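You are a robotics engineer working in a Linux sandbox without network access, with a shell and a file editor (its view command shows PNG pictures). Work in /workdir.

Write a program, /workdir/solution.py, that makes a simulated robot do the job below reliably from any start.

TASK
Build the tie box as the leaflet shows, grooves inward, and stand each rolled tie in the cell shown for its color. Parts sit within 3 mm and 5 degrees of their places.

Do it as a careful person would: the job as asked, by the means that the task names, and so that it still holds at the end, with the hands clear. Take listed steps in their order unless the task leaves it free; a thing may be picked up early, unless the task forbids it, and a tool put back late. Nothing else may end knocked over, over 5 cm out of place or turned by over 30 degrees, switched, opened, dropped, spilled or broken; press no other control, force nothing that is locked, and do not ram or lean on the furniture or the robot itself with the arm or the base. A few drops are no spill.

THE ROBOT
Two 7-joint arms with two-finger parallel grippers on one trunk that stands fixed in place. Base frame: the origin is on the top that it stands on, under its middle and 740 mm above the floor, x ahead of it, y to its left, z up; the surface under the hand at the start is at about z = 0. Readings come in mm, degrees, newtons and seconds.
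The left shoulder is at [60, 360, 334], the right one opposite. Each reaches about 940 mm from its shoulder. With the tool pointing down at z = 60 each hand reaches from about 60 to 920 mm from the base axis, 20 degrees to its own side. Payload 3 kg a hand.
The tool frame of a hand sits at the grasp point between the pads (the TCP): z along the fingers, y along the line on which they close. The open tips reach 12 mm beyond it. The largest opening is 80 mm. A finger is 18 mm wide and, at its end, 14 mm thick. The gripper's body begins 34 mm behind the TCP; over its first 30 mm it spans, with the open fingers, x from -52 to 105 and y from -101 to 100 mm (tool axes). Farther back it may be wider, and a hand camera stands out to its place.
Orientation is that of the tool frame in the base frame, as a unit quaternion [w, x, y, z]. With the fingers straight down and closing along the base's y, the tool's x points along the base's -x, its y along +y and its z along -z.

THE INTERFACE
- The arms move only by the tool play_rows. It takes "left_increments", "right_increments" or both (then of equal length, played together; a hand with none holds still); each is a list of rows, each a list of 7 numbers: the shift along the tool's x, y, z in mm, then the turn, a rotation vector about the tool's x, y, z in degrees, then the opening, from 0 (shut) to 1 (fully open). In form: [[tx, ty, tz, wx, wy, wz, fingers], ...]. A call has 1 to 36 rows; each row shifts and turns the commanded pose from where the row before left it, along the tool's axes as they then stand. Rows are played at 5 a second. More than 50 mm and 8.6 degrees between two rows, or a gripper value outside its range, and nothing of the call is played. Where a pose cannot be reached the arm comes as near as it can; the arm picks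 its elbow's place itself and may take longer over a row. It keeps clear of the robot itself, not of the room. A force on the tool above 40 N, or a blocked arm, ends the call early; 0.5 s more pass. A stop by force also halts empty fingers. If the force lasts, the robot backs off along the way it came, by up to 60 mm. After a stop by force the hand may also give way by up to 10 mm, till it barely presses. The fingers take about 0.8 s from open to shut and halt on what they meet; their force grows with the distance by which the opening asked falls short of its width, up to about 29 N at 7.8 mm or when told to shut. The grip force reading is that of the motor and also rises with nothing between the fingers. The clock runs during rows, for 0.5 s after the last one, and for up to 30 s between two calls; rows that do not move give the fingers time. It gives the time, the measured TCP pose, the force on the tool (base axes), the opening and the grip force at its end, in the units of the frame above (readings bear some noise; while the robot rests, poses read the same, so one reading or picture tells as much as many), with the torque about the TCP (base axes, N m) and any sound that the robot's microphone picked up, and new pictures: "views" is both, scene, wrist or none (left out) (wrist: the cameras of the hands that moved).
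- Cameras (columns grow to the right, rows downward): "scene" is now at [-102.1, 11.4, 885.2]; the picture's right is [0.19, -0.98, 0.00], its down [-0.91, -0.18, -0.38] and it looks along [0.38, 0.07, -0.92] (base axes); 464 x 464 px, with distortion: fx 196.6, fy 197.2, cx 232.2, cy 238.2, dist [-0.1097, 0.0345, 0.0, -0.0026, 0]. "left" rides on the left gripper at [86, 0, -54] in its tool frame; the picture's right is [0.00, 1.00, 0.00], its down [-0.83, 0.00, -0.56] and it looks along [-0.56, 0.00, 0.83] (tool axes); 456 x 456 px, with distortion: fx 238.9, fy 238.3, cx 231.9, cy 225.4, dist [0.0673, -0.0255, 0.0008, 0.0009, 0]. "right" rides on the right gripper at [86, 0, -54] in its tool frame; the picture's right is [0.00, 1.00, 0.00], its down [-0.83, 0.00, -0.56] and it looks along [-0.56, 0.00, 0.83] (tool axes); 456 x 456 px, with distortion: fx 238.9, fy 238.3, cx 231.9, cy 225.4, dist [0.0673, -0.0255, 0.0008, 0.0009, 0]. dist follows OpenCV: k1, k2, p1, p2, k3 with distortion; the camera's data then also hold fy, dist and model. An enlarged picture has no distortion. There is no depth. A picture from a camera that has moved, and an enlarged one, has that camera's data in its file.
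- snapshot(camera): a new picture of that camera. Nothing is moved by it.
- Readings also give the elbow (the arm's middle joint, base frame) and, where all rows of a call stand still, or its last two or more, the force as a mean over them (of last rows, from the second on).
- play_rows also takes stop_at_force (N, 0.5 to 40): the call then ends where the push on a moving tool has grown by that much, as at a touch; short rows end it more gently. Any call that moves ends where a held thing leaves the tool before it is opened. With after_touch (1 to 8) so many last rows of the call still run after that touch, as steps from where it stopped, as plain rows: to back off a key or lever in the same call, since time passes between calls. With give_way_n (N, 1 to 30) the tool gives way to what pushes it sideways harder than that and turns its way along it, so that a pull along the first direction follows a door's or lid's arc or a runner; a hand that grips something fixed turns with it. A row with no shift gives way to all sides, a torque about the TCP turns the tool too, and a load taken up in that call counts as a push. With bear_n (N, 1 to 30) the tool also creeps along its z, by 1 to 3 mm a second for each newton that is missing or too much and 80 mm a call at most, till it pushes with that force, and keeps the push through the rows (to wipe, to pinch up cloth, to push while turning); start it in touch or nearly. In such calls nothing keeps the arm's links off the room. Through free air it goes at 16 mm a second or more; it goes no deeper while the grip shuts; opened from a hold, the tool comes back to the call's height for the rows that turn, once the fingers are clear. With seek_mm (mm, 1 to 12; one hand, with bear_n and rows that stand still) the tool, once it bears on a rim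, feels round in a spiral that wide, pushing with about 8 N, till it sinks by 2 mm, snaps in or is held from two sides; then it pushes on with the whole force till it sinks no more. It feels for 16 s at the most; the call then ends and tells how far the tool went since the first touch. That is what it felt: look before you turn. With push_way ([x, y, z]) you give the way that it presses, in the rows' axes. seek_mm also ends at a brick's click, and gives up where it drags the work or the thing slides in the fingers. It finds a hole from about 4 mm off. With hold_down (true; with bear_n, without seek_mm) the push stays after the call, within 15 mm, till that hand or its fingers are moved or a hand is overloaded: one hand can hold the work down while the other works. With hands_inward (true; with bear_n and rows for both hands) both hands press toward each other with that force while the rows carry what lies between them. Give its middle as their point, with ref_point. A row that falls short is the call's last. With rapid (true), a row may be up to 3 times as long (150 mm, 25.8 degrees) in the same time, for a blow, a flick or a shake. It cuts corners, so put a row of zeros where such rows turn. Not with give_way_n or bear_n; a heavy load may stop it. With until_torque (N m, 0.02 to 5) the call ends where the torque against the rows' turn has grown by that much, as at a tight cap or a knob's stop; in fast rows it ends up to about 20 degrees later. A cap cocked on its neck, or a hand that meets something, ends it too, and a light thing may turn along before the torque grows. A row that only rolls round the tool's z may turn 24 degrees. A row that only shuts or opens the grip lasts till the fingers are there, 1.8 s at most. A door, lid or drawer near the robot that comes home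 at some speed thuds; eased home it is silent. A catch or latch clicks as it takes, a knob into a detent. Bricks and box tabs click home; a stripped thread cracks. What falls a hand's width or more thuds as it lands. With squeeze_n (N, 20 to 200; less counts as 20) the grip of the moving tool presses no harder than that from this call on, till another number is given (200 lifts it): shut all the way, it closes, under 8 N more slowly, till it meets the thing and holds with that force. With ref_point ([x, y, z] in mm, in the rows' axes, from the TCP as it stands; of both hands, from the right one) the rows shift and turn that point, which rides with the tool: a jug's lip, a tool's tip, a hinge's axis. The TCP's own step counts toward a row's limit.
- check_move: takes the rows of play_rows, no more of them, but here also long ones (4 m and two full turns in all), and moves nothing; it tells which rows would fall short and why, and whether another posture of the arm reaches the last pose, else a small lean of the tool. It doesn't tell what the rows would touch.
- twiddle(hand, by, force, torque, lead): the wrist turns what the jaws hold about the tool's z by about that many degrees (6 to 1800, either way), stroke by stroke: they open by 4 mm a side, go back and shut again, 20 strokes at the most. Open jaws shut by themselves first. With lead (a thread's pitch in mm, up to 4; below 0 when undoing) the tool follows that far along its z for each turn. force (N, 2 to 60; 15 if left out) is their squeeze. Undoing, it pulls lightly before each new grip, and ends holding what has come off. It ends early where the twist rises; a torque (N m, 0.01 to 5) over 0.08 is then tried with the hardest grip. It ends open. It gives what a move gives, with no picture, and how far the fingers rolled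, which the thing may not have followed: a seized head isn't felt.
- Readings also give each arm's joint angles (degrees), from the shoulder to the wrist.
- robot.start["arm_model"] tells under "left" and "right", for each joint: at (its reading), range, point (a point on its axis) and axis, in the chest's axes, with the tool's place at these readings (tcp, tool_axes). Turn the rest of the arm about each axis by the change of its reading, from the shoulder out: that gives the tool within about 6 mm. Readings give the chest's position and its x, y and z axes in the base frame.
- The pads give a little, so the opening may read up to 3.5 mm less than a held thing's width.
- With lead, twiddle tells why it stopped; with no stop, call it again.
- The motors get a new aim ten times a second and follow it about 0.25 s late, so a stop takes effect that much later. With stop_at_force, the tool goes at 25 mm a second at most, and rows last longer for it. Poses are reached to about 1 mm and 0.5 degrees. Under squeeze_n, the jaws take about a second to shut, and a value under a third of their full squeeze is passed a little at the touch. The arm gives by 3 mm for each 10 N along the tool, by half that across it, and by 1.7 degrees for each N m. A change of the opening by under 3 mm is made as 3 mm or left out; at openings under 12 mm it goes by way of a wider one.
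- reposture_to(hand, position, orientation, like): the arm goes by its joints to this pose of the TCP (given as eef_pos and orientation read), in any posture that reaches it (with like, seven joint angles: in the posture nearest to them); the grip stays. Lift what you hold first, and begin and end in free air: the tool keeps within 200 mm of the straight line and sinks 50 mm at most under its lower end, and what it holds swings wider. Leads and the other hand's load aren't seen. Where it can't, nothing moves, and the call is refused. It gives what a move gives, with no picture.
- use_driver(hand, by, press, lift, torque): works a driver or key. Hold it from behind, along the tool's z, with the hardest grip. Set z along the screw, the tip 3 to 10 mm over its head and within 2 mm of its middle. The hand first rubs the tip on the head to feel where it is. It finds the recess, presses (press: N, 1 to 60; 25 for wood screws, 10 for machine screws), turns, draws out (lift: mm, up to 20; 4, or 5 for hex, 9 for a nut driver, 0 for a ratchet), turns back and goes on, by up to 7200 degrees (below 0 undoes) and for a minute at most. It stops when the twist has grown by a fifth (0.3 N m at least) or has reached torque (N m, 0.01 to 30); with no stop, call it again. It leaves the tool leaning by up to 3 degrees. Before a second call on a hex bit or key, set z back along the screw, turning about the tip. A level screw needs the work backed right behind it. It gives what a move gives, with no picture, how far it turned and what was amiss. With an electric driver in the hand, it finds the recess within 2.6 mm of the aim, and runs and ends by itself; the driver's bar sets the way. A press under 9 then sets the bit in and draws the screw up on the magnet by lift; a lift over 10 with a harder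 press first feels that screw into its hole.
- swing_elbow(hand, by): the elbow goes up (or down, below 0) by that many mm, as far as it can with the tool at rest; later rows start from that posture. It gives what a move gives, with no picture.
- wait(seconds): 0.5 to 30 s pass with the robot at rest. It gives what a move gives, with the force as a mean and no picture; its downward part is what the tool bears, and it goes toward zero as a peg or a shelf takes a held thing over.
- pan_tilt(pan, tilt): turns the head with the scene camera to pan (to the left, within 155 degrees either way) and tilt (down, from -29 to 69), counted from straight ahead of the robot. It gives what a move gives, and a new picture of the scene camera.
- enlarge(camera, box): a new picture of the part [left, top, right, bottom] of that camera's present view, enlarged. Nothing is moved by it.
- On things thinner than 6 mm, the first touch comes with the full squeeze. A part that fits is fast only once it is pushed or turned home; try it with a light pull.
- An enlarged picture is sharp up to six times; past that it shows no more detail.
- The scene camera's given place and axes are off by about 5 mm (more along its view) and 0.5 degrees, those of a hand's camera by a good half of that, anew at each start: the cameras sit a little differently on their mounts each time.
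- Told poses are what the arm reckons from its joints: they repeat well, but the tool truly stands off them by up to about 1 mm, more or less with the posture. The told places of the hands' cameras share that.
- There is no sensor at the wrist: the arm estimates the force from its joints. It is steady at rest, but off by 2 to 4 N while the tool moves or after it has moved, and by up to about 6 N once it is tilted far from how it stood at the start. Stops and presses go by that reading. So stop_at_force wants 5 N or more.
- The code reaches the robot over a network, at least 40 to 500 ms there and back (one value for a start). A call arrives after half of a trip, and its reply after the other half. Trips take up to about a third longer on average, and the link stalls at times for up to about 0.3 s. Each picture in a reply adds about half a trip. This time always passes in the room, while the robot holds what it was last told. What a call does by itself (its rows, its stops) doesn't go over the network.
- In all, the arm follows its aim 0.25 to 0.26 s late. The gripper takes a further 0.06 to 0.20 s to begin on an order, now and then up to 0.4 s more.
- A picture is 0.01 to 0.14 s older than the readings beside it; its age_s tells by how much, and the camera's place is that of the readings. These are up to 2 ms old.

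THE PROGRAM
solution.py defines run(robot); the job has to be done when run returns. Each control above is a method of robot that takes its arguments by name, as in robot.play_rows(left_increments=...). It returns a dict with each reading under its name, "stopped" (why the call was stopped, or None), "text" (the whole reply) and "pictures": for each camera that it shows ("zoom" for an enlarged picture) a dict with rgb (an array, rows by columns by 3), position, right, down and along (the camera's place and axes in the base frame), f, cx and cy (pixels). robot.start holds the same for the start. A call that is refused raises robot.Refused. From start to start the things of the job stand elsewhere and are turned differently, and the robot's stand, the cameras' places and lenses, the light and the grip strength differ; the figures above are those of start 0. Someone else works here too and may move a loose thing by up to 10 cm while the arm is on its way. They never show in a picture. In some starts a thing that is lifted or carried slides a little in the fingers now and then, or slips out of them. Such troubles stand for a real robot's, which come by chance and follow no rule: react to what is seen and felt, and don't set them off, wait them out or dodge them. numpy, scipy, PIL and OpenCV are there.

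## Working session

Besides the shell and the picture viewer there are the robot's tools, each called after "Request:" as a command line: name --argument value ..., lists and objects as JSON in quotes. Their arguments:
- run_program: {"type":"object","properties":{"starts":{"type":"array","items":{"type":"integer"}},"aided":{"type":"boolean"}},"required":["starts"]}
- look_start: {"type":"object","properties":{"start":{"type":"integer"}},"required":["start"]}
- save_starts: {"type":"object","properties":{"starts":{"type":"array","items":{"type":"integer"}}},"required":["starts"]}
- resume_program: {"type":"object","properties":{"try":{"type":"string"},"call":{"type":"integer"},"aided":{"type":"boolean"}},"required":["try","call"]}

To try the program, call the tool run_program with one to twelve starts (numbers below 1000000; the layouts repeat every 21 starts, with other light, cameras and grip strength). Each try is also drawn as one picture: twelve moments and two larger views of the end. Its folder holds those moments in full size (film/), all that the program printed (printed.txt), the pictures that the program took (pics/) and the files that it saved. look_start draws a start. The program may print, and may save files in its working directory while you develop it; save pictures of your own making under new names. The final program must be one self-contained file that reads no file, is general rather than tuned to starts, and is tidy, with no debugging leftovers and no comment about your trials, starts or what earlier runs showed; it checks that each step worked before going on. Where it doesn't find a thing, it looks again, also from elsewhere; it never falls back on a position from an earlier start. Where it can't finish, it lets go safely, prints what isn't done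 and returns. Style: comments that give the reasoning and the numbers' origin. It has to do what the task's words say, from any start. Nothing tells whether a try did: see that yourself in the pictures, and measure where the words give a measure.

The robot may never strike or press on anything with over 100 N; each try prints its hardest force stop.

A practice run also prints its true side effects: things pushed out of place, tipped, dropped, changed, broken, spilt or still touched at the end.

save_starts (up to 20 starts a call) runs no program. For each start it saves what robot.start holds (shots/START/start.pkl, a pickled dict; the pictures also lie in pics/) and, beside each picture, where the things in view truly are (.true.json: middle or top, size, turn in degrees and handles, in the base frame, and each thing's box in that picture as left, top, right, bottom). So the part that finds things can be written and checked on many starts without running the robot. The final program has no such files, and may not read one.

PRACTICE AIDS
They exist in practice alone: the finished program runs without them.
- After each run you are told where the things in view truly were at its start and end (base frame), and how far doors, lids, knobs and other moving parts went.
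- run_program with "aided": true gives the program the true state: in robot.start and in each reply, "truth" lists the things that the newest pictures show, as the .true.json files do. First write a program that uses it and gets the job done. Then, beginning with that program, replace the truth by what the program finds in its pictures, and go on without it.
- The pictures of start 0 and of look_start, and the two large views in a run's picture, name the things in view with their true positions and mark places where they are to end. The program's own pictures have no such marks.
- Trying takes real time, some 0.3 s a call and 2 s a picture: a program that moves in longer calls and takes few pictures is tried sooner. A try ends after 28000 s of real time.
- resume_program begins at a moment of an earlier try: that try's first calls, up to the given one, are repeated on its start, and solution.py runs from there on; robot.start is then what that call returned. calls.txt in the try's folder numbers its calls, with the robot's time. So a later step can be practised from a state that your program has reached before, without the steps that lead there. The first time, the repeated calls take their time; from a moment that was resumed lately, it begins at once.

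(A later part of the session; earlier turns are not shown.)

```bash
cd /workdir && wc -l src/*.py && cat src/h_build.py
```

```text
   120 src/a_head.py
   347 src/b_arm.py
   184 src/c_hand.py
   168 src/d_things.py
   375 src/e_vision.py
   173 src/f_plan.py
   336 src/g_look.py
   406 src/h_build.py
   393 src/i_job.py
  2502 total


# ---------------------------------------------------------------------------------------------- building

def rim_of(shape):
    """How far above its place a part's foot meets what it goes into: peg, posts or walls."""
    return 14 if shape is POST else 60 if shape.thickness == 9 else 50


def ends_of(shape):
    return lattice((-shape.half[0], shape.half[0]), [0], [0])


def between_pads(shape, T):
    """The nearest pose to T, in the tool frame, in which a part lies flat and midway between the pads."""
    across = T[:3, :3] @ T[1, :3].round()
    R = Rotation.from_rotvec(np.cross(across, (0, 1, 0))).as_matrix() @ T[:3, :3]
    return frame((T @ shape.middle)[:3, 3] * (1, 0, 1), R) @ inv(shape.middle)


# Offsets to try where a part catches: it has 0.5 mm of play to each side.
SIDEWAYS = 0, 0, .5, -.5, 0, .9, -.9, .3, -.3, 1.3, -1.3, .6, -.6, 1.8, -1.8
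AROUND = np.vstack([(0, 0), circle(.7, 4), circle(1.2, 8)[1::2], circle(1.4, 4)])
WORTH_ADJUSTING = .65    # of the task's tolerance; the rest is about what the measuring may be off by


class Builder(Lookout):
    """Takes parts and puts them into the box."""

    def seated(self):
        return [thing for thing in self.things if thing.seat is not None]

    def put_base(self, pose):
        self.base.pose = pose
        for thing in self.seated():
            thing.pose = pose @ thing.seat

    def find_box(self, picture, reach=0, least=.5):
        """Measures the base with all that is built on it as one piece; tells whether `least` of its edges agree.

        The box has many edges side by side, so a move of up to `reach` mm is believed only if it fits clearly better.
        """
        parts = [self.base] + [thing for thing in self.seated() if not thing.shape.round]
        shape, solids, guesses = together(parts, self.base.pose), self.hiders(*parts), [self.base.pose]
        if reach:
            guesses.append(search(picture, shape, level(self.base.pose), (reach, reach, 0, 0, 0, reach / 3), solids)[1])
        # Height and tilt are left as free as the arm's told pose is unsure.
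        fits = [fit([picture], shape, guess, (3, 3, .4, .08, .08, .3), solids, level(guess)) for guess in guesses]
        pose, share, length = fits[-1] if fits[-1][2] > 1.1 * fits[0][2] else fits[0]
        log('  box %.2f %d' % (share, length), difference(self.base.pose, pose), 'z %.2f tilt %.2f' % (pose[2, 3], tilt_of(pose)))  #D
        if share > least:
            self.put_base(pose)
        return share > least

    def find_load(self, hand, picture, reach=0):
        """Measures how the held part lies between the pads; tells whether that worked.

        It turns there under a light touch but hardly slides, and seen from above the two look much alike.
        So a slide, of up to `reach` mm, is believed only where it explains the picture clearly better.
        Of a board on edge little but the top shows, which tells its slope no better than to 3 degrees.
        """
        thing = hand.held
        thing.pose, solids = hand.pose @ hand.gripped, self.hiders(thing)
        shape, start = together([thing], hand.pose), hand.pose @ hand.in_hand @ inv(hand.gripped)
        if thing.shape.long and hand.span == thing.shape.thickness:
            pose, share, length = fit([picture], thing.shape, thing.pose, (.3, .3, 0, .1, 0, .1), solids)
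            pose, better = pose @ inv(hand.gripped), 1.3
        else:
            (pose, share, length), better = fit([picture], shape, start, (.15, .3, .15, .1, 3, .1), solids, hand.pose), 1.1
        slid = False
        for guess in [start] * bool(reach) + [search(picture, shape, start, (r, 0, r, 0, r, 0), solids)[1] for r in (reach / 2, reach) if r]:
            prior = hand.pose @ motion(difference(hand.pose, guess) * (1, 0, 1, 0, 1, 0))
            other = fit([picture], shape, guess, (3, .3, 3, .1, 3, .1), solids, prior)
            if other[2] > (1 if slid else better) * length:
                (pose, share, length), slid = other, True
        log('  load %.2f %d' % (share, length), difference(hand.pose, pose), 'SLID' * slid)  #D
        if share > .5:
            hand.in_hand = inv(hand.pose) @ pose @ hand.gripped
            if slid:
                hand.gripped = between_pads(thing.shape, hand.in_hand)
        return share > .5

    def find_seat(self, thing, picture):
        """Measures how a part sits in the box.  Returns how well it shows: over 0.6 if well, under 0.4 if it is gone."""
        solids = self.hiders(thing)
        if thing.shape.round:
            pose, score = find_roll(picture, thing.pose, 10, solids)
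            score *= 1.5
        else:
            # Height and lean hardly show from above, so they are held at those of a part that is home.
            pose, score, length = fit([picture], thing.shape, thing.pose, (1, 1, .05, .1, .05, 2), solids,
                                      self.base.pose @ level(thing.seat, FLOOR))
            score = min(score, length / 160)
        if score > .6:
            thing.pose, thing.seat = pose, inv(self.base.pose) @ pose
        log('  seat', thing.name, '%.2f' % score, score > .6, difference(thing.place, thing.seat))  #D
        return score

    def inspect(self):
        """Measures each part of the box from above, and from other sides those that are not seen well."""
        scores, found = dict.fromkeys(self.seated(), 0), False
        for rank in range(4):
            hand = self.go_and_see(apply(self.base.pose, ring(PEGS, (FLOOR, 72))), 270, [self.base] + self.seated(), rank)
            picture = self.shoot(hand, apply(self.base.pose, ring(rectangle(140, 105), (0, 72))))
            # If the box has been moved, the felt's edges may pass for the base's; so at first only a very good fit counts.
            if self.find_box(picture, 6, .55 if rank else .72) or self.find_box(picture, 15, .72):
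                scores, found = {thing: max(score, self.find_seat(thing, picture)) for thing, score in scores.items()}, True
                self.put_base(level(self.base.pose))
                if min(scores.values(), default=1) > .6:
                    return
            else:
                self.put_base(self.search_moved([self.base] + self.seated(), self.base.pose))
        if not found:
            raise Trouble('cannot find the box')
        for thing, score in scores.items():
            if score < .45:
                self.forget(thing)

    def fitted(self, shape, place):
        """Where a part enters best, given how the parts that it goes into really stand."""
        if shape is POST:    # outward within its play, which leaves the walls more room
            return place @ frame((-.25, -.25, 0))
        if shape.round:
            return place
        ends = apply(place, ends_of(shape) + (0, 0, 50))
        for end in ends:
            holder = min(self.seated(), key=lambda thing: thing.shape.hull[0].moved(thing.place).distance(end))
            end[:] = apply(holder.seat @ inv(holder.place), end)
        return upright(*ends.mean(0)[:2], FLOOR, np.degrees(np.arctan2(*(ends[1] - ends[0])[1::-1])))

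    def home(self, shape, place):
        """Where a part is pushed home.  A board draws its holders to the middle of their play, but a cross divider
        has to meet the slot of the long one."""
        if shape is BOARDS['cross divider']:
            long, = self.named('long divider')
            return frame((long.seat @ inv(long.place) @ place - place)[:3, 3] * (1, 1, 0)) @ place
        return place if shape.long else self.fitted(shape, place)

    def take(self, thing, move):
        """Picks a part up as planned; False if things turn out to stand so that the plan no longer holds."""
        hand, shape, width = move.hand, thing.shape, span(thing.shape, move.grip)
        hand.grip(opening(shape, move.grip))
        self.travel(hand, move.pick[0])
        picture = self.shoot(hand)
        self.take_stock(hand, [picture])
        if thing in self.racked() and not self.find_rack(picture, 4, 1):
            self.search_rack()
            return False
        if thing not in self.things or not self.confirm(hand, thing):
            return False
        source = most_like(shape, thing.pose, move.source)
        grasp, off = source @ move.grip, difference(move.source, source)
        above = frame((move.pick[1] - move.source @ move.grip)[:3, 3]) @ grasp
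        way = np.array([grasp + share * (above - grasp) for share in (0, .2, .4, .7, 1)])
        if norm(off[:3]) > 15 or norm(off[3:]) > 8 or self.space(hand, hand.width, [thing]).hand_gap(way).min() < -1:
            return False
        if shape.long and width > shape.thickness:    # its edges are thin, so the fingertips go down to what it lies on
            grasp = grasp @ frame((0, 0, 2.5))
        if not self.close_on(hand, above, grasp, width):
            self.forget(thing)
            return False
        self.things.remove(thing)
        hand.hold(thing, between_pads(shape, inv(hand.pose) @ source), width)
        hand.move(above)
        return True

    @staticmethod
    def close_on(hand, above, grasp, width):
        """Comes down from `above` and grips something of that width; False, and back up, if that is not what it meets."""
        before = hand.opening
        hand.move(above)
        hand.trim(.5)
        if hand.move(grasp, stop_at_force=8) or norm((hand.pose - grasp)[:3, 3]) < 5:
            hand.grip(0)
            log('gripped', hand.width, difference(grasp, hand.pose), hand.force)  #D
            if abs(hand.width - width + 1) < 3:
                return True
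            hand.grip(before)
        log('MISSED', difference(grasp, hand.pose))  #D
        hand.move(above)
        return False

    def let_go(self, hand, pose, lift):
        """Leaves the held part at that pose and withdraws by the shift `lift`."""
        thing, hand.held = hand.held, None
        thing.pose = pose
        self.things.append(thing)
        hand.grip(hand.span + LET_GO)
        hand.move(frame(lift) @ hand.aim)

    def watch_load(self, hand, reach=0):
        """Measures the held part anew, and returns the picture of the whole view."""
        if hand.has_lost_its_part():
            raise Trouble(f'the {hand.held.name} has slipped out')
        picture = self.shoot(hand)
        # A tie has no sharp outline, and with 7 mm of room to each side its pose at the grip is good enough.
        if not (hand.held.shape.round or self.find_load(hand, picture, reach) or self.find_load(hand, picture, 12)):
            raise Trouble(f'lost sight of the {hand.held.name}')
        if norm(difference(hand.taken, hand.in_hand)[3:]) > 14:    # the hand would have to lean too far to make up for it
            raise Trouble(f'the {hand.held.name} has turned in the fingers')
        return picture

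    def watch(self, hand, reach=0):
        """Measures the held part and the box in one picture, so that errors of the arm and camera cancel."""
        picture = self.watch_load(hand, reach)
        if not (self.find_box(picture, reach) or self.find_box(picture, 10)):
            raise Trouble('lost sight of the box')

    def offset(self, hand, seat, point):
        """How far a point of the held part is from where it would be at `seat`, in the part's axes."""
        return apply(inv(self.base.pose @ seat) @ hand.pose @ hand.in_hand, point) - point

    def carry(self, hand, *seats, **options):
        """Moves the held part through these poses in the base's frame."""
        return hand.move(*[self.base.pose @ seat @ inv(hand.in_hand) for seat in seats], **options)

    def hover(self, hand, path, point, tolerances):
        """Brings a point of the held part just above the rim; path(h) is the part's pose with that point h above it.

        The joints stick and slip, which scatters each approach by about 0.3 mm.  So it is repeated till one is good,
        always from above, since the joints then do not jump as they go on downward.
        """
        for _ in range(12):
            self.carry(hand, *map(path, (9, 6, 4, 2.5)))
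            if (np.abs(self.offset(hand, path(2.5), point)) < tolerances).all():
                self.watch(hand)
                if (np.abs(self.offset(hand, path(2.5), point)) < tolerances).all():
                    return
            log('  hover', self.offset(hand, path(2.5), point))  #D
            hand.trim(.5)

    def enter_post(self, hand, rim):
        """Pecks till the post has gone over the tip of its peg, which is tapered."""
        for nudge in 1.7 * AROUND:
            above = rim @ frame((*nudge, 0))
            self.hover(hand, lambda height: raised(above, height), np.zeros(3), (.6, .6, 1))
            self.carry(hand, raised(above, -5.5), stop_at_force=8)
            self.watch(hand)
            log('PECK', hand.held.name, nudge, self.offset(hand, rim, np.zeros(3)), hand.force)  #D
            if self.offset(hand, rim, np.zeros(3))[2] < -2.8:
                return
            self.carry(hand, raised(above, 6))
            self.watch(hand, 4)
        raise Trouble('the post does not go on its peg')

    def press(self, hand, path, heights):
        """Lowers the held board step by step.  Returns which end (1 or -1) meets something, or 0 if none does.

        The force at an end is lost in the noise, but not its torque: that grows by 0.15 N m for each mm that the arm
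        gives, while it takes about 0.6 N m to turn the board between the pads.
        """
        self.carry(hand, path(heights[0]))
        force, torque = hand.force, hand.torque
        seen = []  #D
        for height in heights[1:]:
            self.carry(hand, path(height))
            twist = (hand.torque - torque) @ (hand.pose @ hand.in_hand)[:3, 1]
            seen.append((twist, (hand.force - force)[2]))  #D
            if abs(twist) > .25 or (hand.force - force)[2] > 10:
                log('  press', heights[0], *np.array(seen).T, 'MET')  #D
                return -np.sign(twist)
        log('  press', heights[0], *np.array(seen).T)  #D
        return 0

    def enter_end(self, hand, rim, path, end, tolerances):
        """Pecks till one end of the held board has gone past the rim; path(h) is its pose with that end h above it."""
        for side in SIDEWAYS:
            def nudged(height):
                return path(height) @ frame((0, side, 0))

            met = self.press(hand, nudged, (9, 7, 5, 3))
            if not met:
                self.hover(hand, nudged, end, tolerances)
                before = self.offset(hand, rim, end)  #D
                met = self.press(hand, nudged, (2.5, 0, -1.5, -3, -4.5, -6))
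                log('PECK', hand.held.name, end[0], side, before, self.offset(hand, rim, end), 'BLOCKED' if met else 'IN')  #D
            if not met:
                return
            # The end that has met the rim tells its true height, in case the board has shifted between the pads.
            touching = met * np.abs(end)
            error = self.offset(hand, rim, touching)[2]
            self.carry(hand, nudged(9))
            if abs(error) > 2:
                log('  TILTED', touching, error)  #D
                pivot = (0, 0, hand.held.shape.height) - touching
                turn = frame(pivot, rot(1, np.degrees(error / 2 / touching[0]))) @ frame(-pivot)
                hand.gripped, hand.in_hand = hand.gripped @ turn, hand.in_hand @ turn
            self.watch(hand, 4)
        raise Trouble(f'the {hand.held.name} does not go in')

    def enter_board(self, hand, rim):
        """Sets a board into its grooves one end at a time, since each has only 0.5 mm of play to either side.

        The far end, which the camera cannot see, goes in first and short of its groove's bottom.  It is then pushed
        against that bottom, whose post or wall yields a little, and that leaves the near end room to swing down.
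        """
        half = hand.held.shape.half
        way = -np.sign(hand.in_hand[0, 0])
        far = way * np.array([half[0], 0, 0])

        def sloping(along, far_height, near_height):
            slope = way * np.degrees(np.arcsin((near_height - far_height) / 2 / half[0]))
            return rim @ frame(far + (way * along, 0, far_height), rot(1, slope)) @ frame(-far)

        self.enter_end(hand, rim, lambda height: sloping(-half[1] / 2.8, height, height + 11), far, (.7, .25, 1))
        self.enter_end(hand, rim, lambda height: sloping(.8, -6, height), -far, (.5, .25, 1))
        self.press(hand, lambda height: raised(rim, height), (-6, -8, -10, -12, -14))  #D

    def lower(self, hand, seat):
        """Pushes the held part home.  Where it catches, as a cross divider does at its slot, the hand feels for the way."""
        def height():    # straight below the pads, where it does not change if the part turns between them
            return self.offset(hand, seat, inv(hand.in_hand)[:3, 3] * (1, 0, 0))[2]

        shape = hand.held.shape
        for attempt in range(4):
            slowly = [z for z in (5, 3.5, 2, 1, 0, -1, -2) if z < height()]    # for a soft landing
            self.carry(hand, *[raised(seat, z) for z in (height(), *slowly)], stop_at_force=8)
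            log('LOWER', '%.1f' % height(), hand.force, bool(hand.stopped))  #D
            if height() < (10 if shape.round else 1.2 + attempt):    # a tie may have slid down in the fingers unseen
                return
            self.watch_load(hand, 8)
            log('  ends', self.offset(hand, seat, ends_of(hand.held.shape)).ravel())  #D
            ends = self.offset(hand, seat, ends_of(shape))[:, 2]
            if ends.max() > rim_of(shape) - 3 or np.ptp(ends) > 14:    # one end has stayed on the rim
                break
            hand.feel_down()
            log('SEEK', '%.1f' % height(), hand.force, hand.stopped)  #D
            self.watch_load(hand, 8)
            log('  ends', self.offset(hand, seat, ends_of(hand.held.shape)).ravel())  #D
            if height() < 1.2 + attempt:
                return
            # It goes on from where it has found its way, and is lifted a little so that it comes level again.
            seat = seat @ frame(self.offset(hand, seat, np.zeros(3)) * (1, 1, 0) / 2)
            self.carry(hand, raised(seat, height() + 3), stop_at_force=12)
        raise Trouble(f'the {hand.held.name} does not go home')

    def insert(self, hand, move, place):
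        """Carries the held part to its place in the box and leaves it there; tells whether it then shows there."""
        thing, shape = hand.held, hand.held.shape
        self.travel(hand, move.place[0])
        self.watch(hand, 6)
        place = most_like(shape, place, inv(self.base.pose) @ move.target)
        rim, seat = raised(self.fitted(shape, place), rim_of(shape)), self.home(shape, place)
        if shape.long:
            self.enter_board(hand, rim)
        elif shape is POST:
            self.enter_post(hand, rim)
        else:
            self.hover(hand, lambda height: raised(rim, height + 2), np.zeros(3), (.8, .8, 2))
        self.lower(hand, seat)
        thing.place, thing.seat = place, seat
        self.let_go(hand, self.base.pose @ seat, (move.place[1] - move.target @ move.grip)[:3, 3])
        return self.review(hand, thing)

    def review(self, hand, thing):
        """Measures a part of the box from just above it; tells whether it shows well."""
        picture = self.shoot(hand)
        seen = self.find_box(picture, 2) and self.find_seat(thing, picture) > .6
        self.put_base(level(self.base.pose))
        return seen

    @staticmethod
    def fault(thing):
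        """How badly a part sits, as a share of the 3 mm and 5 degrees that the task allows."""
        off = difference(thing.place, thing.seat)
        return max(norm(off[:3]) / 3, norm(off[3:]) / 5)

    def adjust(self, thing):
        """Takes hold of a part that sits badly in the box and sets it right."""
        shape, goal = thing.shape, self.base.pose @ thing.place
        # The jaws close square to the part's place, which turns a twisted post back; there they stay over the walls.
        square = frame(thing.pose[:3, 3] + (0, 0, 13 * (shape is POST)), goal[:3, :3])
        grasps = [(cost, same @ grip) for cost, grip in grips(shape) for same in same_poses(shape, square)]
        width = shape.thickness + LET_GO + 2 * (shape is POST)
        hand, grasp, (posture, above) = self.approach(grasps, width, [thing], 72)
        log('===== adjust', thing.name, hand and hand.name, difference(thing.place, thing.seat))  #D
        if hand is None:
            return
        hand.grip(width)
        self.travel(hand, posture)
        before = thing.pose
        self.review(hand, thing)
        grasp, above = (frame((thing.pose - before)[:3, 3]) @ pose for pose in (grasp, above))
        if self.fault(thing) < WORTH_ADJUSTING or not self.close_on(hand, above, grasp, shape.thickness):
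            return
        shift = (self.base.pose @ thing.place - thing.pose)[:3, 3]
        if shape.round:
            hand.move(raised(grasp, 3), frame(shift + (0, 0, 3)) @ grasp)
        hand.move(frame(shift - (0, 0, 1.5)) @ grasp, step=1.5, stop_at_force=10)
        hand.grip(width)
        hand.move(frame(shift) @ above)
        thing.seat = thing.place
        self.put_base(self.base.pose)
        self.review(hand, thing)

    def tidy(self):
        """Checks every part of the box and sets right those that have used up most of their tolerance."""
        for last in False, False, False, True:
            self.inspect()
            faulty = [thing for thing in self.seated() if self.fault(thing) > (1 if last else WORTH_ADJUSTING)]
            if not faulty:
                return
            if last:
                raise Trouble('not seated: ' + ', '.join(thing.name for thing in faulty))
            for thing in faulty:
                self.adjust(thing)
```

```bash
cd /workdir && cat src/f_plan.py
```

```text
# ---------------------------------------------------------------------------------------------- planning

LET_GO = 6               # how much wider than a part the jaws open to leave it
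HANDOVER_OPENING = 26    # leaves 8 mm to each side of a board that the other hand holds
HANDS_APART = 82         # along that board, which leaves 36 mm between the grippers


def turned(T, angles):
    return [T @ upright(0, 0, 0, angle) for angle in angles]


def same_poses(shape, pose):
    """The poses in which the part looks and serves the same as in this one."""
    if shape.round:
        return turned(pose, range(0, 360, 15))
    return turned(pose, (0, 180) if shape.half[1] < 3 else (0,))    # dividers have no inner side


def most_like(shape, pose, other):
    """The one of them that is turned most like the other pose."""
    return min(same_poses(shape, pose), key=lambda same: norm(difference(other, same)[3:]))


def grips(shape):
    """Ways to hold a part, best first: (cost, pose of the tool in the part's frame).

    The hand may lean about the line on which it closes, so the pads still lie flat; that lets it reach beside
    the mast and close to its own shoulder.  At a positive lean the camera's side is the higher one.
    """
    found = []
    for lean in 0, 10, 20, 30, 40, 50, -10, -18:
        cost = abs(lean) * (.8 if lean > 0 else 1.5) + max(lean - 30, 0)
        height = shape.height - 9 + 6 * np.sin(np.radians(abs(lean)))
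        if shape.round:
            places = [(0, 0, 0)]
        elif shape is POST:
            places = [(0, 0, yaw) for yaw in range(0, 360, 90)]
        else:
            # A board's end is measured best straight below the camera, and has to be in its view.
            below = (rot(1, lean) @ CAMERA)[0]
            ends = np.arange(86, 30, -14)
            places = [(.4 * abs(end - below) + .5 * max(abs(shape.half[0] - end) - 20, 0), side * (end - shape.half[0]), 90 - 90 * side)
                      for end in np.r_[ends, ends[0] + 14] for side in (1, -1)
                      if (end * np.cos(np.radians(lean)) < CAMERA[0] + 1 if lean >= 0 else end < 80)]
        found += [(cost + more, frame((x, 0, height), rot(2, yaw) @ FINGERS_DOWN @ rot(1, lean))) for more, x, yaw in places]
    return sorted(found, key=lambda grip: grip[0])


def rescue_grips(shape):
    """More ways to hold a part, for one that has fallen.

    A board that leans is taken by its faces, askew if need be, and swings into line as the jaws shut.  One that lies
    is taken by its edges, where that leaves room for the other hand to take it over.
    A post or tie is taken from the side and turned about the line on which the jaws close.  The gripper clears the
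    table at leans from -45 to 74 degrees, so one grip serves for a quarter turn; the last ones only lay it down anew.
    """
    if not shape.long:
        top = shape.height - 13
        return [(cost, frame((0, 0, height), rot(2, yaw) @ FINGERS_DOWN @ rot(1, lean)) @ frame((0, 0, -5 if shape is POST else -1)))
                for cost, lean, height in ((20, 68, top), (30, 62, top), (30, -40, top), (40, -45, top), (50, 74, top), (40, 45, top),
                                           (170, 90, shape.half[2]), (170, -90, shape.half[2]), (180, 90, 10), (180, -90, 10),
                                           (190, 115, 13), (190, 138, 13), (190, -112, 13))
                for yaw in range(0, 360, 360 if shape.round else 90)]
    found, last = [], shape.half[0] - 12
    for x, yaw, lean in itertools.product(np.linspace(-last, last, round(last / 8)), (0, 180), (0, -15, 15, 30)):
        cost, R = 20 + abs(lean) + abs(x) / 5, rot(2, yaw) @ rot(1, lean)
        found += [(cost + abs(roll) + 3 * up, frame((x, 0, shape.height - 9 + up), rot(0, roll + 180) @ R))
                  for roll in (0, -25, 25) for up in (0, 11)]
        if HANDS_APART - abs(x) < last:
            found += [(cost + 30, frame((x, face * (13.7 + abs(lean) / 12 - shape.half[1]), shape.half[2]), rot(0, 90 * face) @ R))
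                      for face in (1, -1)]
    return found


def span(shape, grip):
    """The part's width between the pads."""
    return 2 * np.abs(grip[:3, 1]).round() @ shape.half


def opening(shape, grip):
    """How far the jaws open to take a part; the boards stand too close in the rack for more."""
    askew = np.sqrt(max(1 - np.abs(grip[:3, 1]).max() ** 2, 0))
    return span(shape, grip) + (7 if span(shape, grip) < 10 else 14) + 26 * askew


def load_spheres(shape, pose):
    """Spheres that hold a part at that pose."""
    radius = max(13, shape.half[1] * 1.25)
    xs = np.linspace(-1, 1, int(shape.half[0] / 10) + 1) * (shape.half[0] - 8) if shape.long else [0]
    centres = apply(pose, lattice(xs, [0], np.linspace(radius - 4, shape.height + 4 - radius, 3)))
    return np.c_[centres, np.full(len(centres), radius)]


def best_way(space, shape, pose, grip, lift=None):
    """The best way down to a part at that pose, or at one that serves the same, followed by that pose."""
    lift = lift or (shape.height + 14 if shape.long else 55)    # a board has to clear the tops of the others
    return min(((*space.way_down(same @ grip, lift), same) for same in same_poses(shape, pose)), key=lambda way: way[0])


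class Move:
    """A plan to carry a part: the hand, its grip, the poses from and to, and the ways down to both."""

    def __init__(self, cost=np.inf, hand=None, grip=None, source=None, target=None, pick=None, place=None):
        self.cost, self.hand, self.grip, self.source, self.target = cost, hand, grip, source, target
        self.pick, self.place = pick, place


class Table:
    """What stands where, and how the arms can get at it."""

    def __init__(self, hands):
        self.hands = hands
        self.things = []
        self.room = []         # the walls
        self.kept_free = []    # where nothing may be put down

    def other(self, hand):
        return self.hands[1 - self.hands.index(hand)]

    def solids(self, *but):
        return [solid for thing in self.things if thing not in but for solid in thing.solids]

    def hiders(self, *but):
        """The same with what the hands hold."""
        return self.solids(*but) + [solid.moved(hand.pose @ hand.in_hand) for hand in self.hands
                                    if hand.held and hand.held not in but for solid in hand.held.shape.hull]

    def space(self, hand, width, but=(), load=None, other=None):
        """The space for one arm while the other stands at rest, or as the spheres `other` tell."""
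        idle = self.other(hand)
        top = block((-300, 1000), (-1000, 1000), (-50, 0))
        return Space(hand.arm, self.hiders(hand.held, *but) + [top], MAST + idle.arm.preserve() + self.room,
                     idle.spheres(idle.rest) if other is None else other, width, load)

    def plan(self, thing, targets, but=()):
        """The best move of the thing to each of the targets, as if the things `but` were not there."""
        shape, moves = thing.shape, [Move() for _ in targets]
        for hand in self.hands:
            for cost, grip in grips(shape):
                if cost + 5 >= max(move.cost for move in moves):
                    break
                taking, leaving = (self.space(hand, width, [thing, *but]) for width in (opening(shape, grip), span(shape, grip) + LET_GO))
                pick = best_way(taking, shape, thing.pose, grip)
                for i, target in enumerate(targets):
                    if cost + pick[0] + 5 < moves[i].cost:
                        place = best_way(leaving, shape, target, grip, 92 if shape.round else 72 if shape.long else 55)
                        if cost + pick[0] + place[0] < moves[i].cost:
                            moves[i] = Move(cost + pick[0] + place[0], hand, grip, pick[3], place[3], pick[1:3], place[1:3])
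        return moves

    def approach(self, grasps, width, but, lift=55):
        """The easiest of the tool poses `grasps`, given as (cost, pose): the hand (or None), the pose and the way down."""
        best = np.inf, None, None, (None, None)
        for hand in self.hands:
            space = self.space(hand, width, but)
            for cost, grasp in grasps:
                if cost + 5 < best[0]:
                    more, *way = space.way_down(grasp, lift)
                    best = min(best, (cost + more, hand, grasp, way), key=lambda option: option[0])
        return best[1:]


# The leaflet's steps 2 to 6: the places in the base's frame, all with the grooves inward.
STEPS = [
    ('corner post', [upright(x * PEG[0], y * PEG[1], FLOOR, yaw) for x, y, yaw in ((-1, -1, 0), (1, -1, 90), (1, 1, 180), (-1, 1, 270))]),
    ('long wall', [upright(0, -PEG[1], FLOOR, 0), upright(0, PEG[1], FLOOR, 180)]),
    ('short wall', [upright(PEG[0], 0, FLOOR, 90), upright(-PEG[0], 0, FLOOR, 270)]),
    ('long divider', [upright(0, 0, FLOOR)]),
    ('cross divider', [upright(x * PITCH / 2, 0, FLOOR, 90) for x in (-1, 1)])]
# Steps 7 and 8: the back row of cells, then the front row.
CELLS = [upright(x * PITCH, y * PITCH / 2, FLOOR) for y in (1, -1) for x in (-1, 0, 1)]
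```

```bash
cd /workdir && diff tmp/src_024/h_build.py src/h_build.py; cat src/c_hand.py; cat tmp/tmpl.py
```

```text
59a60
>         Of a board on edge little but the top shows, which tells its slope no better than to 3 degrees.
65c66,67
<             pose, share, length, slid = self.measure_on_edge(hand, picture, shape, start, reach, solids)
---
>             pose, share, length = fit([picture], thing.shape, thing.pose, (.3, .3, 0, .1, 0, .1), solids)
>             pose, better = pose @ inv(hand.gripped), 1.3
67,73c69,76
<             (pose, share, length), slid = fit([picture], shape, start, (.15, .3, .15, .1, 3, .1), solids, hand.pose), False
<             for guess in [start] * bool(reach) + [search(picture, shape, start, (r, 0, r, 0, r, 0), solids)[1] for r in (reach / 2, reach) if r]:
<                 prior = hand.pose @ motion(difference(hand.pose, guess) * (1, 0, 1, 0, 1, 0))
<                 other = fit([picture], shape, guess, (3, .3, 3, .1, 3, .1), solids, prior)
<                 if other[2] > (1 if slid else 1.1) * length:
<                     (pose, share, length), slid = other, True
<         log('  load %.2f %d' % (share, length), difference(hand.pose, pose), 'SLID' * bool(slid))  #D
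---
>             (pose, share, length), better = fit([picture], shape, start, (.15, .3, .15, .1, 3, .1), solids, hand.pose), 1.1
>         slid = False
>         for guess in [start] * bool(reach) + [search(picture, shape, start, (r, 0, r, 0, r, 0), solids)[1] for r in (reach / 2, reach) if r]:
>             prior = hand.pose @ motion(difference(hand.pose, guess) * (1, 0, 1, 0, 1, 0))
>             other = fit([picture], shape, guess, (3, .3, 3, .1, 3, .1), solids, prior)
>             if other[2] > (1 if slid else better) * length:
>                 (pose, share, length), slid = other, True
>         log('  load %.2f %d' % (share, length), difference(hand.pose, pose), 'SLID' * slid)  #D
80,98d82
<     def measure_on_edge(self, hand, picture, shape, pose, reach, solids):
<         """The same for a board, of which the camera sees little but the top edge.
< 
<         Only that edge's width tells how far off it is, and only enlargements show the width truly enough.
<         """
<         board, T = hand.held.shape, hand.pose @ hand.in_hand
<         way = np.sign(apply(inv(T), picture.eye)[0])
<         spots = way * (board.half[0] - 3), inv(hand.in_hand)[0, 3] + 25 * way    # the near end, and beside the fingers
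<         close = [self.shoot(hand, apply(T, lattice((x - 15, x + 15), [0], [board.height]))) for x in spots[:1 + bool(reach)]]
<         pose = search(close[0], shape, pose, (0, .8, 0, 0, 8, 0), solids)[1]
<         pose = search(close[0], board, pose @ hand.gripped, (2 + reach / 2, 0, 0, 0, 0, 0), solids)[1] @ inv(hand.gripped)
<         slide = 3 if reach else .3
<         pose, share, length = fit(close + [picture], shape, pose, (slide, .3, slide, .1, 3, .1), solids, hand.pose)
<         log('  free', difference(hand.pose, pose))  #D
<         slid = norm(difference(hand.pose, pose)[[0, 2]]) > 2
<         if reach and not slid:
<             pose, share, length = fit(close + [picture], shape, pose, (.3, .3, .3, .1, 3, .1), solids, hand.pose)
<         return pose, share, length, slid
< 
248,250c232,267
<     def enter(self, hand, path, point, tolerances, nudges):
<         """Pecks till a point of the held part has gone past the rim; path(h) is its pose with that point h above it."""
<         for nudge in nudges:
---
>     def enter_post(self, hand, rim):
>         """Pecks till the post has gone over the tip of its peg, which is tapered."""
>         for nudge in 1.7 * AROUND:
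>             above = rim @ frame((*nudge, 0))
>             self.hover(hand, lambda height: raised(above, height), np.zeros(3), (.6, .6, 1))
>             self.carry(hand, raised(above, -5.5), stop_at_force=8)
>             self.watch(hand)
>             log('PECK', hand.held.name, nudge, self.offset(hand, rim, np.zeros(3)), hand.force)  #D
>             if self.offset(hand, rim, np.zeros(3))[2] < -2.8:
>                 return
>             self.carry(hand, raised(above, 6))
>             self.watch(hand, 4)
>         raise Trouble('the post does not go on its peg')
> 
>     def press(self, hand, path, heights):
>         """Lowers the held board step by step.  Returns which end (1 or -1) meets something, or 0 if none does.
> 
>         The force at an end is lost in the noise, but not its torque: that grows by 0.15 N m for each mm that the arm
>         gives, while it takes about 0.6 N m to turn the board between the pads.
>         """
>         self.carry(hand, path(heights[0]))
>         force, torque = hand.force, hand.torque
>         seen = []  #D
>         for height in heights[1:]:
>             self.carry(hand, path(height))
>             twist = (hand.torque - torque) @ (hand.pose @ hand.in_hand)[:3, 1]
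>             seen.append((twist, (hand.force - force)[2]))  #D
>             if abs(twist) > .25 or (hand.force - force)[2] > 10:
>                 log('  press', heights[0], *np.array(seen).T, 'MET')  #D
>                 return -np.sign(twist)
>         log('  press', heights[0], *np.array(seen).T)  #D
>         return 0
> 
>     def enter_end(self, hand, rim, path, end, tolerances):
>         """Pecks till one end of the held board has gone past the rim; path(h) is its pose with that end h above it."""
>         for side in SIDEWAYS:
252c269
<                 return path(height) @ frame((*nudge, 0))
---
>                 return path(height) @ frame((0, side, 0))
254,260c271,277
<             self.hover(hand, nudged, point, tolerances)
<             before = self.offset(hand, path(0), point)  #D
<             self.carry(hand, nudged(-5.5), stop_at_force=8)
<             self.watch(hand)
<             after = self.offset(hand, path(0), point)  #D
<             log('PECK', hand.held.name, np.array(point), nudge, before, after, 'IN' if after[2] < -2.8 else 'BLOCKED', hand.force)  #D
<             if self.offset(hand, path(0), point)[2] < -2.8:
---
>             met = self.press(hand, nudged, (9, 7, 5, 3))
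>             if not met:
>                 self.hover(hand, nudged, end, tolerances)
>                 before = self.offset(hand, rim, end)  #D
>                 met = self.press(hand, nudged, (2.5, 0, -1.5, -3, -4.5, -6))
>                 log('PECK', hand.held.name, end[0], side, before, self.offset(hand, rim, end), 'BLOCKED' if met else 'IN')  #D
>             if not met:
262c279,287
<             self.carry(hand, nudged(6))
---
>             # The end that has met the rim tells its true height, in case the board has shifted between the pads.
>             touching = met * np.abs(end)
>             error = self.offset(hand, rim, touching)[2]
>             self.carry(hand, nudged(9))
>             if abs(error) > 2:
>                 log('  TILTED', touching, error)  #D
>                 pivot = (0, 0, hand.held.shape.height) - touching
>                 turn = frame(pivot, rot(1, np.degrees(error / 2 / touching[0]))) @ frame(-pivot)
>                 hand.gripped, hand.in_hand = hand.gripped @ turn, hand.in_hand @ turn
280,282c305,307
<         nudges = [(0, side) for side in SIDEWAYS]
<         self.enter(hand, lambda height: sloping(-half[1] / 2.8, height, height + 11), far, (.7, .25, 1), nudges)
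<         self.enter(hand, lambda height: sloping(.8, -5.5, height), -far, (.5, .25, 1), nudges)
---
>         self.enter_end(hand, rim, lambda height: sloping(-half[1] / 2.8, height, height + 11), far, (.7, .25, 1))
>         self.enter_end(hand, rim, lambda height: sloping(.8, -6, height), -far, (.5, .25, 1))
>         self.press(hand, lambda height: raised(rim, height), (-6, -8, -10, -12, -14))  #D
296c321
<             self.watch_load(hand)
---
>             self.watch_load(hand, 8)
303c328
<             self.watch_load(hand)
---
>             self.watch_load(hand, 8)
321,322c346,347
<         elif shape is POST:    # the peg's tip is tapered
<             self.enter(hand, lambda height: raised(rim, height), np.zeros(3), (.6, .6, 1), 1.7 * AROUND)
---
>         elif shape is POST:
>             self.enter_post(hand, rim)


# ---------------------------------------------------------------------------------------------- cameras and hands

class Picture:
    """An undistorted picture with the pose of the camera that took it."""

    def __init__(self, data, correction=np.eye(4)):
        self.rgb = np.asarray(data['rgb'], np.float32)
        self.f, self.centre = data['f'], np.array([data['cx'], data['cy']])
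        self.told = frame(data['position'], Rotation.from_matrix(np.c_[data['right'], data['down'], data['along']]).as_matrix())
        self.pose = self.told @ correction
        self.gradients = None
        self.spheres, self.screens = np.zeros((0, 4)), []    # what of the robot was in view

    @property
    def eye(self):
        return self.pose[:3, 3]

    def pixels(self, points):
        p = (points - self.eye) @ self.pose[:3, :3]
        return self.centre + self.f * p[..., :2] / np.maximum(p[..., 2:], 1)

    def on_level(self, pixels, z):
        """The points at height z that the pixels show."""
        xy = (np.asarray(pixels, float) - self.centre) / self.f
        rays = xy @ self.pose[:3, :2].T + self.pose[:3, 2]
        return self.eye + rays * (z - self.eye[2]) / np.minimum(rays[..., 2:], -1e-3)

    def inside(self, pixels, border=2):
        return ((pixels > border) & (pixels < np.array(self.rgb.shape[1::-1]) - 1 - border)).all(-1)

    @staticmethod
    def sample(image, pixels):
        """The image's values at an array of pixels of any shape."""
        count = pixels.size // 2
        rows = np.resize(pixels.astype(np.float32), (count // 1024 + 1, 1024, 2))    # remap takes no longer rows
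        values = cv2.remap(image, rows, None, cv2.INTER_LINEAR, borderMode=cv2.BORDER_REPLICATE)
        return values.reshape(-1, *image.shape[2:])[:count].reshape(pixels.shape[:-1] + image.shape[2:])


class Camera:
    """Takes enlarged pictures, which are sharper than the whole view and free of distortion."""

    def __init__(self, robot, name):
        self.robot, self.name = robot, name
        self.view = Picture(robot.start['pictures'][name])
        self.lens = robot.start['pictures'][name].get('dist', np.zeros(5))
        self.correction = np.eye(4)    # from the told pose of the camera to its true one

    def shoot(self, points=None, told=None):
        """A picture of the smallest square that holds the points; `told` is the camera's pose if it has moved."""
        size = len(self.view.rgb)
        low, side = np.zeros(2), size
        if told is not None:
            self.view.told = told
        if points is not None:
            self.view.pose = self.view.told @ self.correction
            xy = np.clip((self.view.pixels(np.asarray(points, float)) - self.view.centre) / self.view.f, -1.3, 1.3)
            r2 = (xy ** 2).sum(-1, keepdims=True)
            uv = np.clip(self.view.centre + self.view.f * xy * (1 + self.lens[0] * r2 + self.lens[1] * r2 ** 2), 0, size)
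            side = np.clip(np.ptp(uv, axis=0).max() + 6, size / 6, size)    # nothing is gained beyond six times
            low = np.clip((uv.min(0) + uv.max(0) - side) / 2, 0, size - side)
        box = [int(v) for v in (*low, *(np.floor(low) + int(side)))]
        return Picture(self.robot.enlarge(camera=self.name, box=box)['pictures']['zoom'], self.correction)


CAMERA = np.array([86., 0, -54])    # where a hand's camera sits in the tool frame


class Hand:
    """One arm with its gripper and camera.  Keeps track of the commanded pose, from which all rows count."""

    def __init__(self, robot, name):
        self.robot, self.name = robot, name
        self.arm = Arm(name, robot.start)
        self.camera = Camera(robot, name)
        self.read(robot.start)
        self.aim, self.opening, self.posture = self.pose, 80, None
        self.mount, self.shots = frame(CAMERA, self.pose[:3, :3].T @ self.camera.view.told[:3, :3]), 1
        self.held, self.span = None, 0      # the thing in the jaws, and its width between the pads
        # Its pose in the tool frame: now, before it turned between the pads, and before it slid there.
        self.in_hand = self.gripped = self.taken = None
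        # At rest the arm stands folded and high.  The left one turns well aside; a wall keeps the right one from that.
        self.rest = np.array([-110, -20, 0, 125, 0, 80, 0.] if name == 'left' else [-5, -36, 0, 135, 0, 80, 0.])

    def read(self, reply):
        w, *xyz = reply[self.name + '_orientation']
        self.pose = frame(reply[self.name + '_eef_pos'], Rotation.from_quat([*xyz, w]).as_matrix())
        self.q = np.array(reply[self.name + '_joint angles'])
        self.width = reply[self.name + '_width']
        self.force = np.array(reply[self.name + '_wrist_force'])
        self.stopped, self.text = reply['stopped'], reply['text']

    def spheres(self, q):
        hand = hand_spheres(self.width)
        return np.vstack([np.c_[self.arm.link_centres(q), LINK_RADII], np.c_[apply(self.arm.tool(q), hand[:, :3]), hand[:, 3]]])

    def shoot(self, points=None):
        """A picture.  The readings tell the tool's place better than it does, but it tells the axes more finely."""
        picture = self.camera.shoot(points, self.pose @ self.mount)
        picture.told[:3, 3] = apply(self.pose, CAMERA)
        picture.pose = picture.told @ self.camera.correction
        self.shots += 1
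        self.mount = self.mount @ motion(difference(self.pose @ self.mount, picture.told) / self.shots)
        self.pose = picture.told @ inv(self.mount)
        return picture

    def rows(self, poses, step):
        """Rows that lead in straight lines through the poses, at most `step` mm each."""
        rows, at = [], self.aim
        for goal in poses:
            v, start = difference(at, goal), at
            count = int(max(norm(v[:3]) / step, norm(v[3:]) / min(8, step / 3))) + 1
            for i in range(1, count + 1):
                to = start @ motion(v * i / count)
                rows.append([*map(float, difference(at, to)), self.opening / 80])
                at = to
        return rows

    def move(self, *poses, step=20, **options):
        """Goes through the poses; False if it ended at a touch that `stop_at_force` asked for."""
        rows = self.rows(poses, step)
        self.aim, self.posture = poses[-1], None
        for first in range(0, len(rows), 36):
            self.read(self.robot.play_rows(**{self.name + '_increments': rows[first:first + 36]}, **options))
            short = re.findall(r'short by ([\d.]+) mm and ([\d.]+) degrees', self.text)
            if self.stopped or short:
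                self.aim = self.pose
            if self.stopped and options and re.search('as was asked|passed its limit', self.stopped):
                return False
            if self.stopped and 'left the tool' in self.stopped and not self.held:    # no news, or none for this hand
                return self.move(*poses, step=step, **options)
            if self.stopped:
                raise Trouble(f'the {self.name} arm was stopped: {self.stopped}')
            if short and norm(difference(self.pose, poses[-1])) > 3:
                self.arm.refused = np.vstack([self.arm.refused, self.q])
                raise Trouble(f'the {self.name} arm cannot go there')
        return True

    def feel_down(self):
        """Bears down and feels round in a small spiral till the held part sinks, then pushes it on."""
        self.read(self.robot.play_rows(**{self.name + '_increments': [[0] * 6 + [self.opening / 80]] * 3},
                                       bear_n=7, seek_mm=2, push_way=(-self.pose[2, :3]).tolist()))
        self.aim = self.pose

    def trim(self, share):
        """Lets later moves make up for a share of the distance by which the hand has missed its aim."""
        self.aim = self.aim @ motion(share * difference(self.aim, self.pose))

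    def grip(self, opening):
        self.opening = float(np.clip(opening, 13, 80)) if opening else 0    # narrower ones go by way of a wide one
        self.move(self.aim, self.aim)

    def reposture(self, q, depth=0):
        """Turns the joints evenly to q, in parts short enough for the robot to take the direct way."""
        self.posture = None
        for part in np.linspace(self.q, q, int(np.abs(q - self.q).max() / (70, 22)[depth]) + 2)[1:]:
            T = self.arm.tool(part)
            x, y, z, w = Rotation.from_matrix(T[:3, :3]).as_quat()
            try:
                self.read(self.robot.reposture_to(hand=self.name, position=T[:3, 3].tolist(),
                                                  orientation=[float(v) for v in (w, x, y, z)], like=part.tolist()))
            except self.robot.Refused as refusal:
                if depth == 1:
                    self.arm.refused = np.vstack([self.arm.refused, part])
                    raise Trouble(f'the {self.name} arm cannot go there: {refusal}') from None
                self.reposture(part, depth + 1)
            self.aim = self.pose if self.stopped else T
            if self.stopped and 'left the tool' in self.stopped and not self.held:
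                self.reposture(part, depth)
            if self.stopped:
                raise Trouble(f'the {self.name} arm was stopped: {self.stopped}')

    def hold(self, thing, pose, span):
        self.held, self.span = thing, span
        self.in_hand = self.gripped = self.taken = pose

    def has_lost_its_part(self):
        return self.held and self.width < self.span - 4    # the pads give by up to 3.5 mm

    def settle(self):
        """Lets the arm come to rest, since a picture is older than the pose that is told with it."""
        self.read(self.robot.wait(seconds=.7))
import sys; sys.path.insert(0,'dev')
from replay import *
from scipy.ndimage import gaussian_filter1d
FINE=.025
def outline(picture, shape, pose, margin=0):
    x, y, _ = shape.half
    way = np.sign(apply(inv(pose), picture.eye)[0])
    across = lattice(way * (x - np.linspace(3, 14, 12)), np.arange(-y - 1 - margin, y + 1 + margin, FINE), [shape.height]).reshape(12, -1, 3)
    along = lattice(way * (x + np.arange(-2 - margin, 1.2 + margin, FINE)), np.linspace(-y, y, 12) / 2, [shape.height]).reshape(-1, 12, 3).swapaxes(0, 1)
    out=[]
    for points in across, along:
        colours = np.log(picture.sample(picture.rgb, picture.pixels(apply(pose, points))).mean(0) + 3) if LOG else picture.sample(picture.rgb, picture.pixels(apply(pose, points))).mean(0)/100
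        slope = norm(gaussian_filter1d(colours, 2, 0, 1))
        out.append(slope/(slope+K))
    return out
def track(picture, shape, tool, held, ref):
    best=[]
    for d in np.arange(-8,8,.1):
        T=tool@frame(R=rot(1,d))@held
        a,b=(np.correlate(live, known-known.mean()*MEAN) for live,known in zip(outline(picture,shape,T,1.5),ref))
        s=(np.arange(len(b))-(len(b)-1)/2)*FINE
        b=b*np.exp(-(s/SX)**2)
        best.append((a.max()+b.max(),d,(a.argmax()-(len(a)-1)/2)*FINE,s[b.argmax()]))
    return np.array(max(best))/(sum(((k-k.mean()*MEAN)*k).sum() for k in ref),1,1,1)
def seqs():
    r=Run('028_start22'); cs=[int(l.split()[-1]) for l in open('runs/028_start22/log.txt') if l.startswith('EXP shot')]
    for i in range(0,25,5): yield [r.at(c) for c in cs[i:i+5]]
    r=Run('025_start22'); ss=[r.at(c) for c in r.st]; ss=[s for s in ss if s[1] and s[1].held and s[2].f>600]
    yield [ss[0]]+ss[2:]
S=list(seqs())
for LOG,K,MEAN,SX in ((0,.02,0,5),(0,.06,0,5),(1,.03,0,5),(0,.02,1,5),(0,.06,1,2)):
  print(LOG,K,MEAN,SX)
  for seq in S:
    j,h,p=seq[0]; g=frame((0,.15,0))@h.gripped; ref=outline(p,h.held.shape,h.pose@g)
    print('  ',*['%.2f %5.1f %5.2f |'%tuple(track(p,h.held.shape,h.pose,g,ref)[[0,1,3]]) for j,h,p in seq[1:]])
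```

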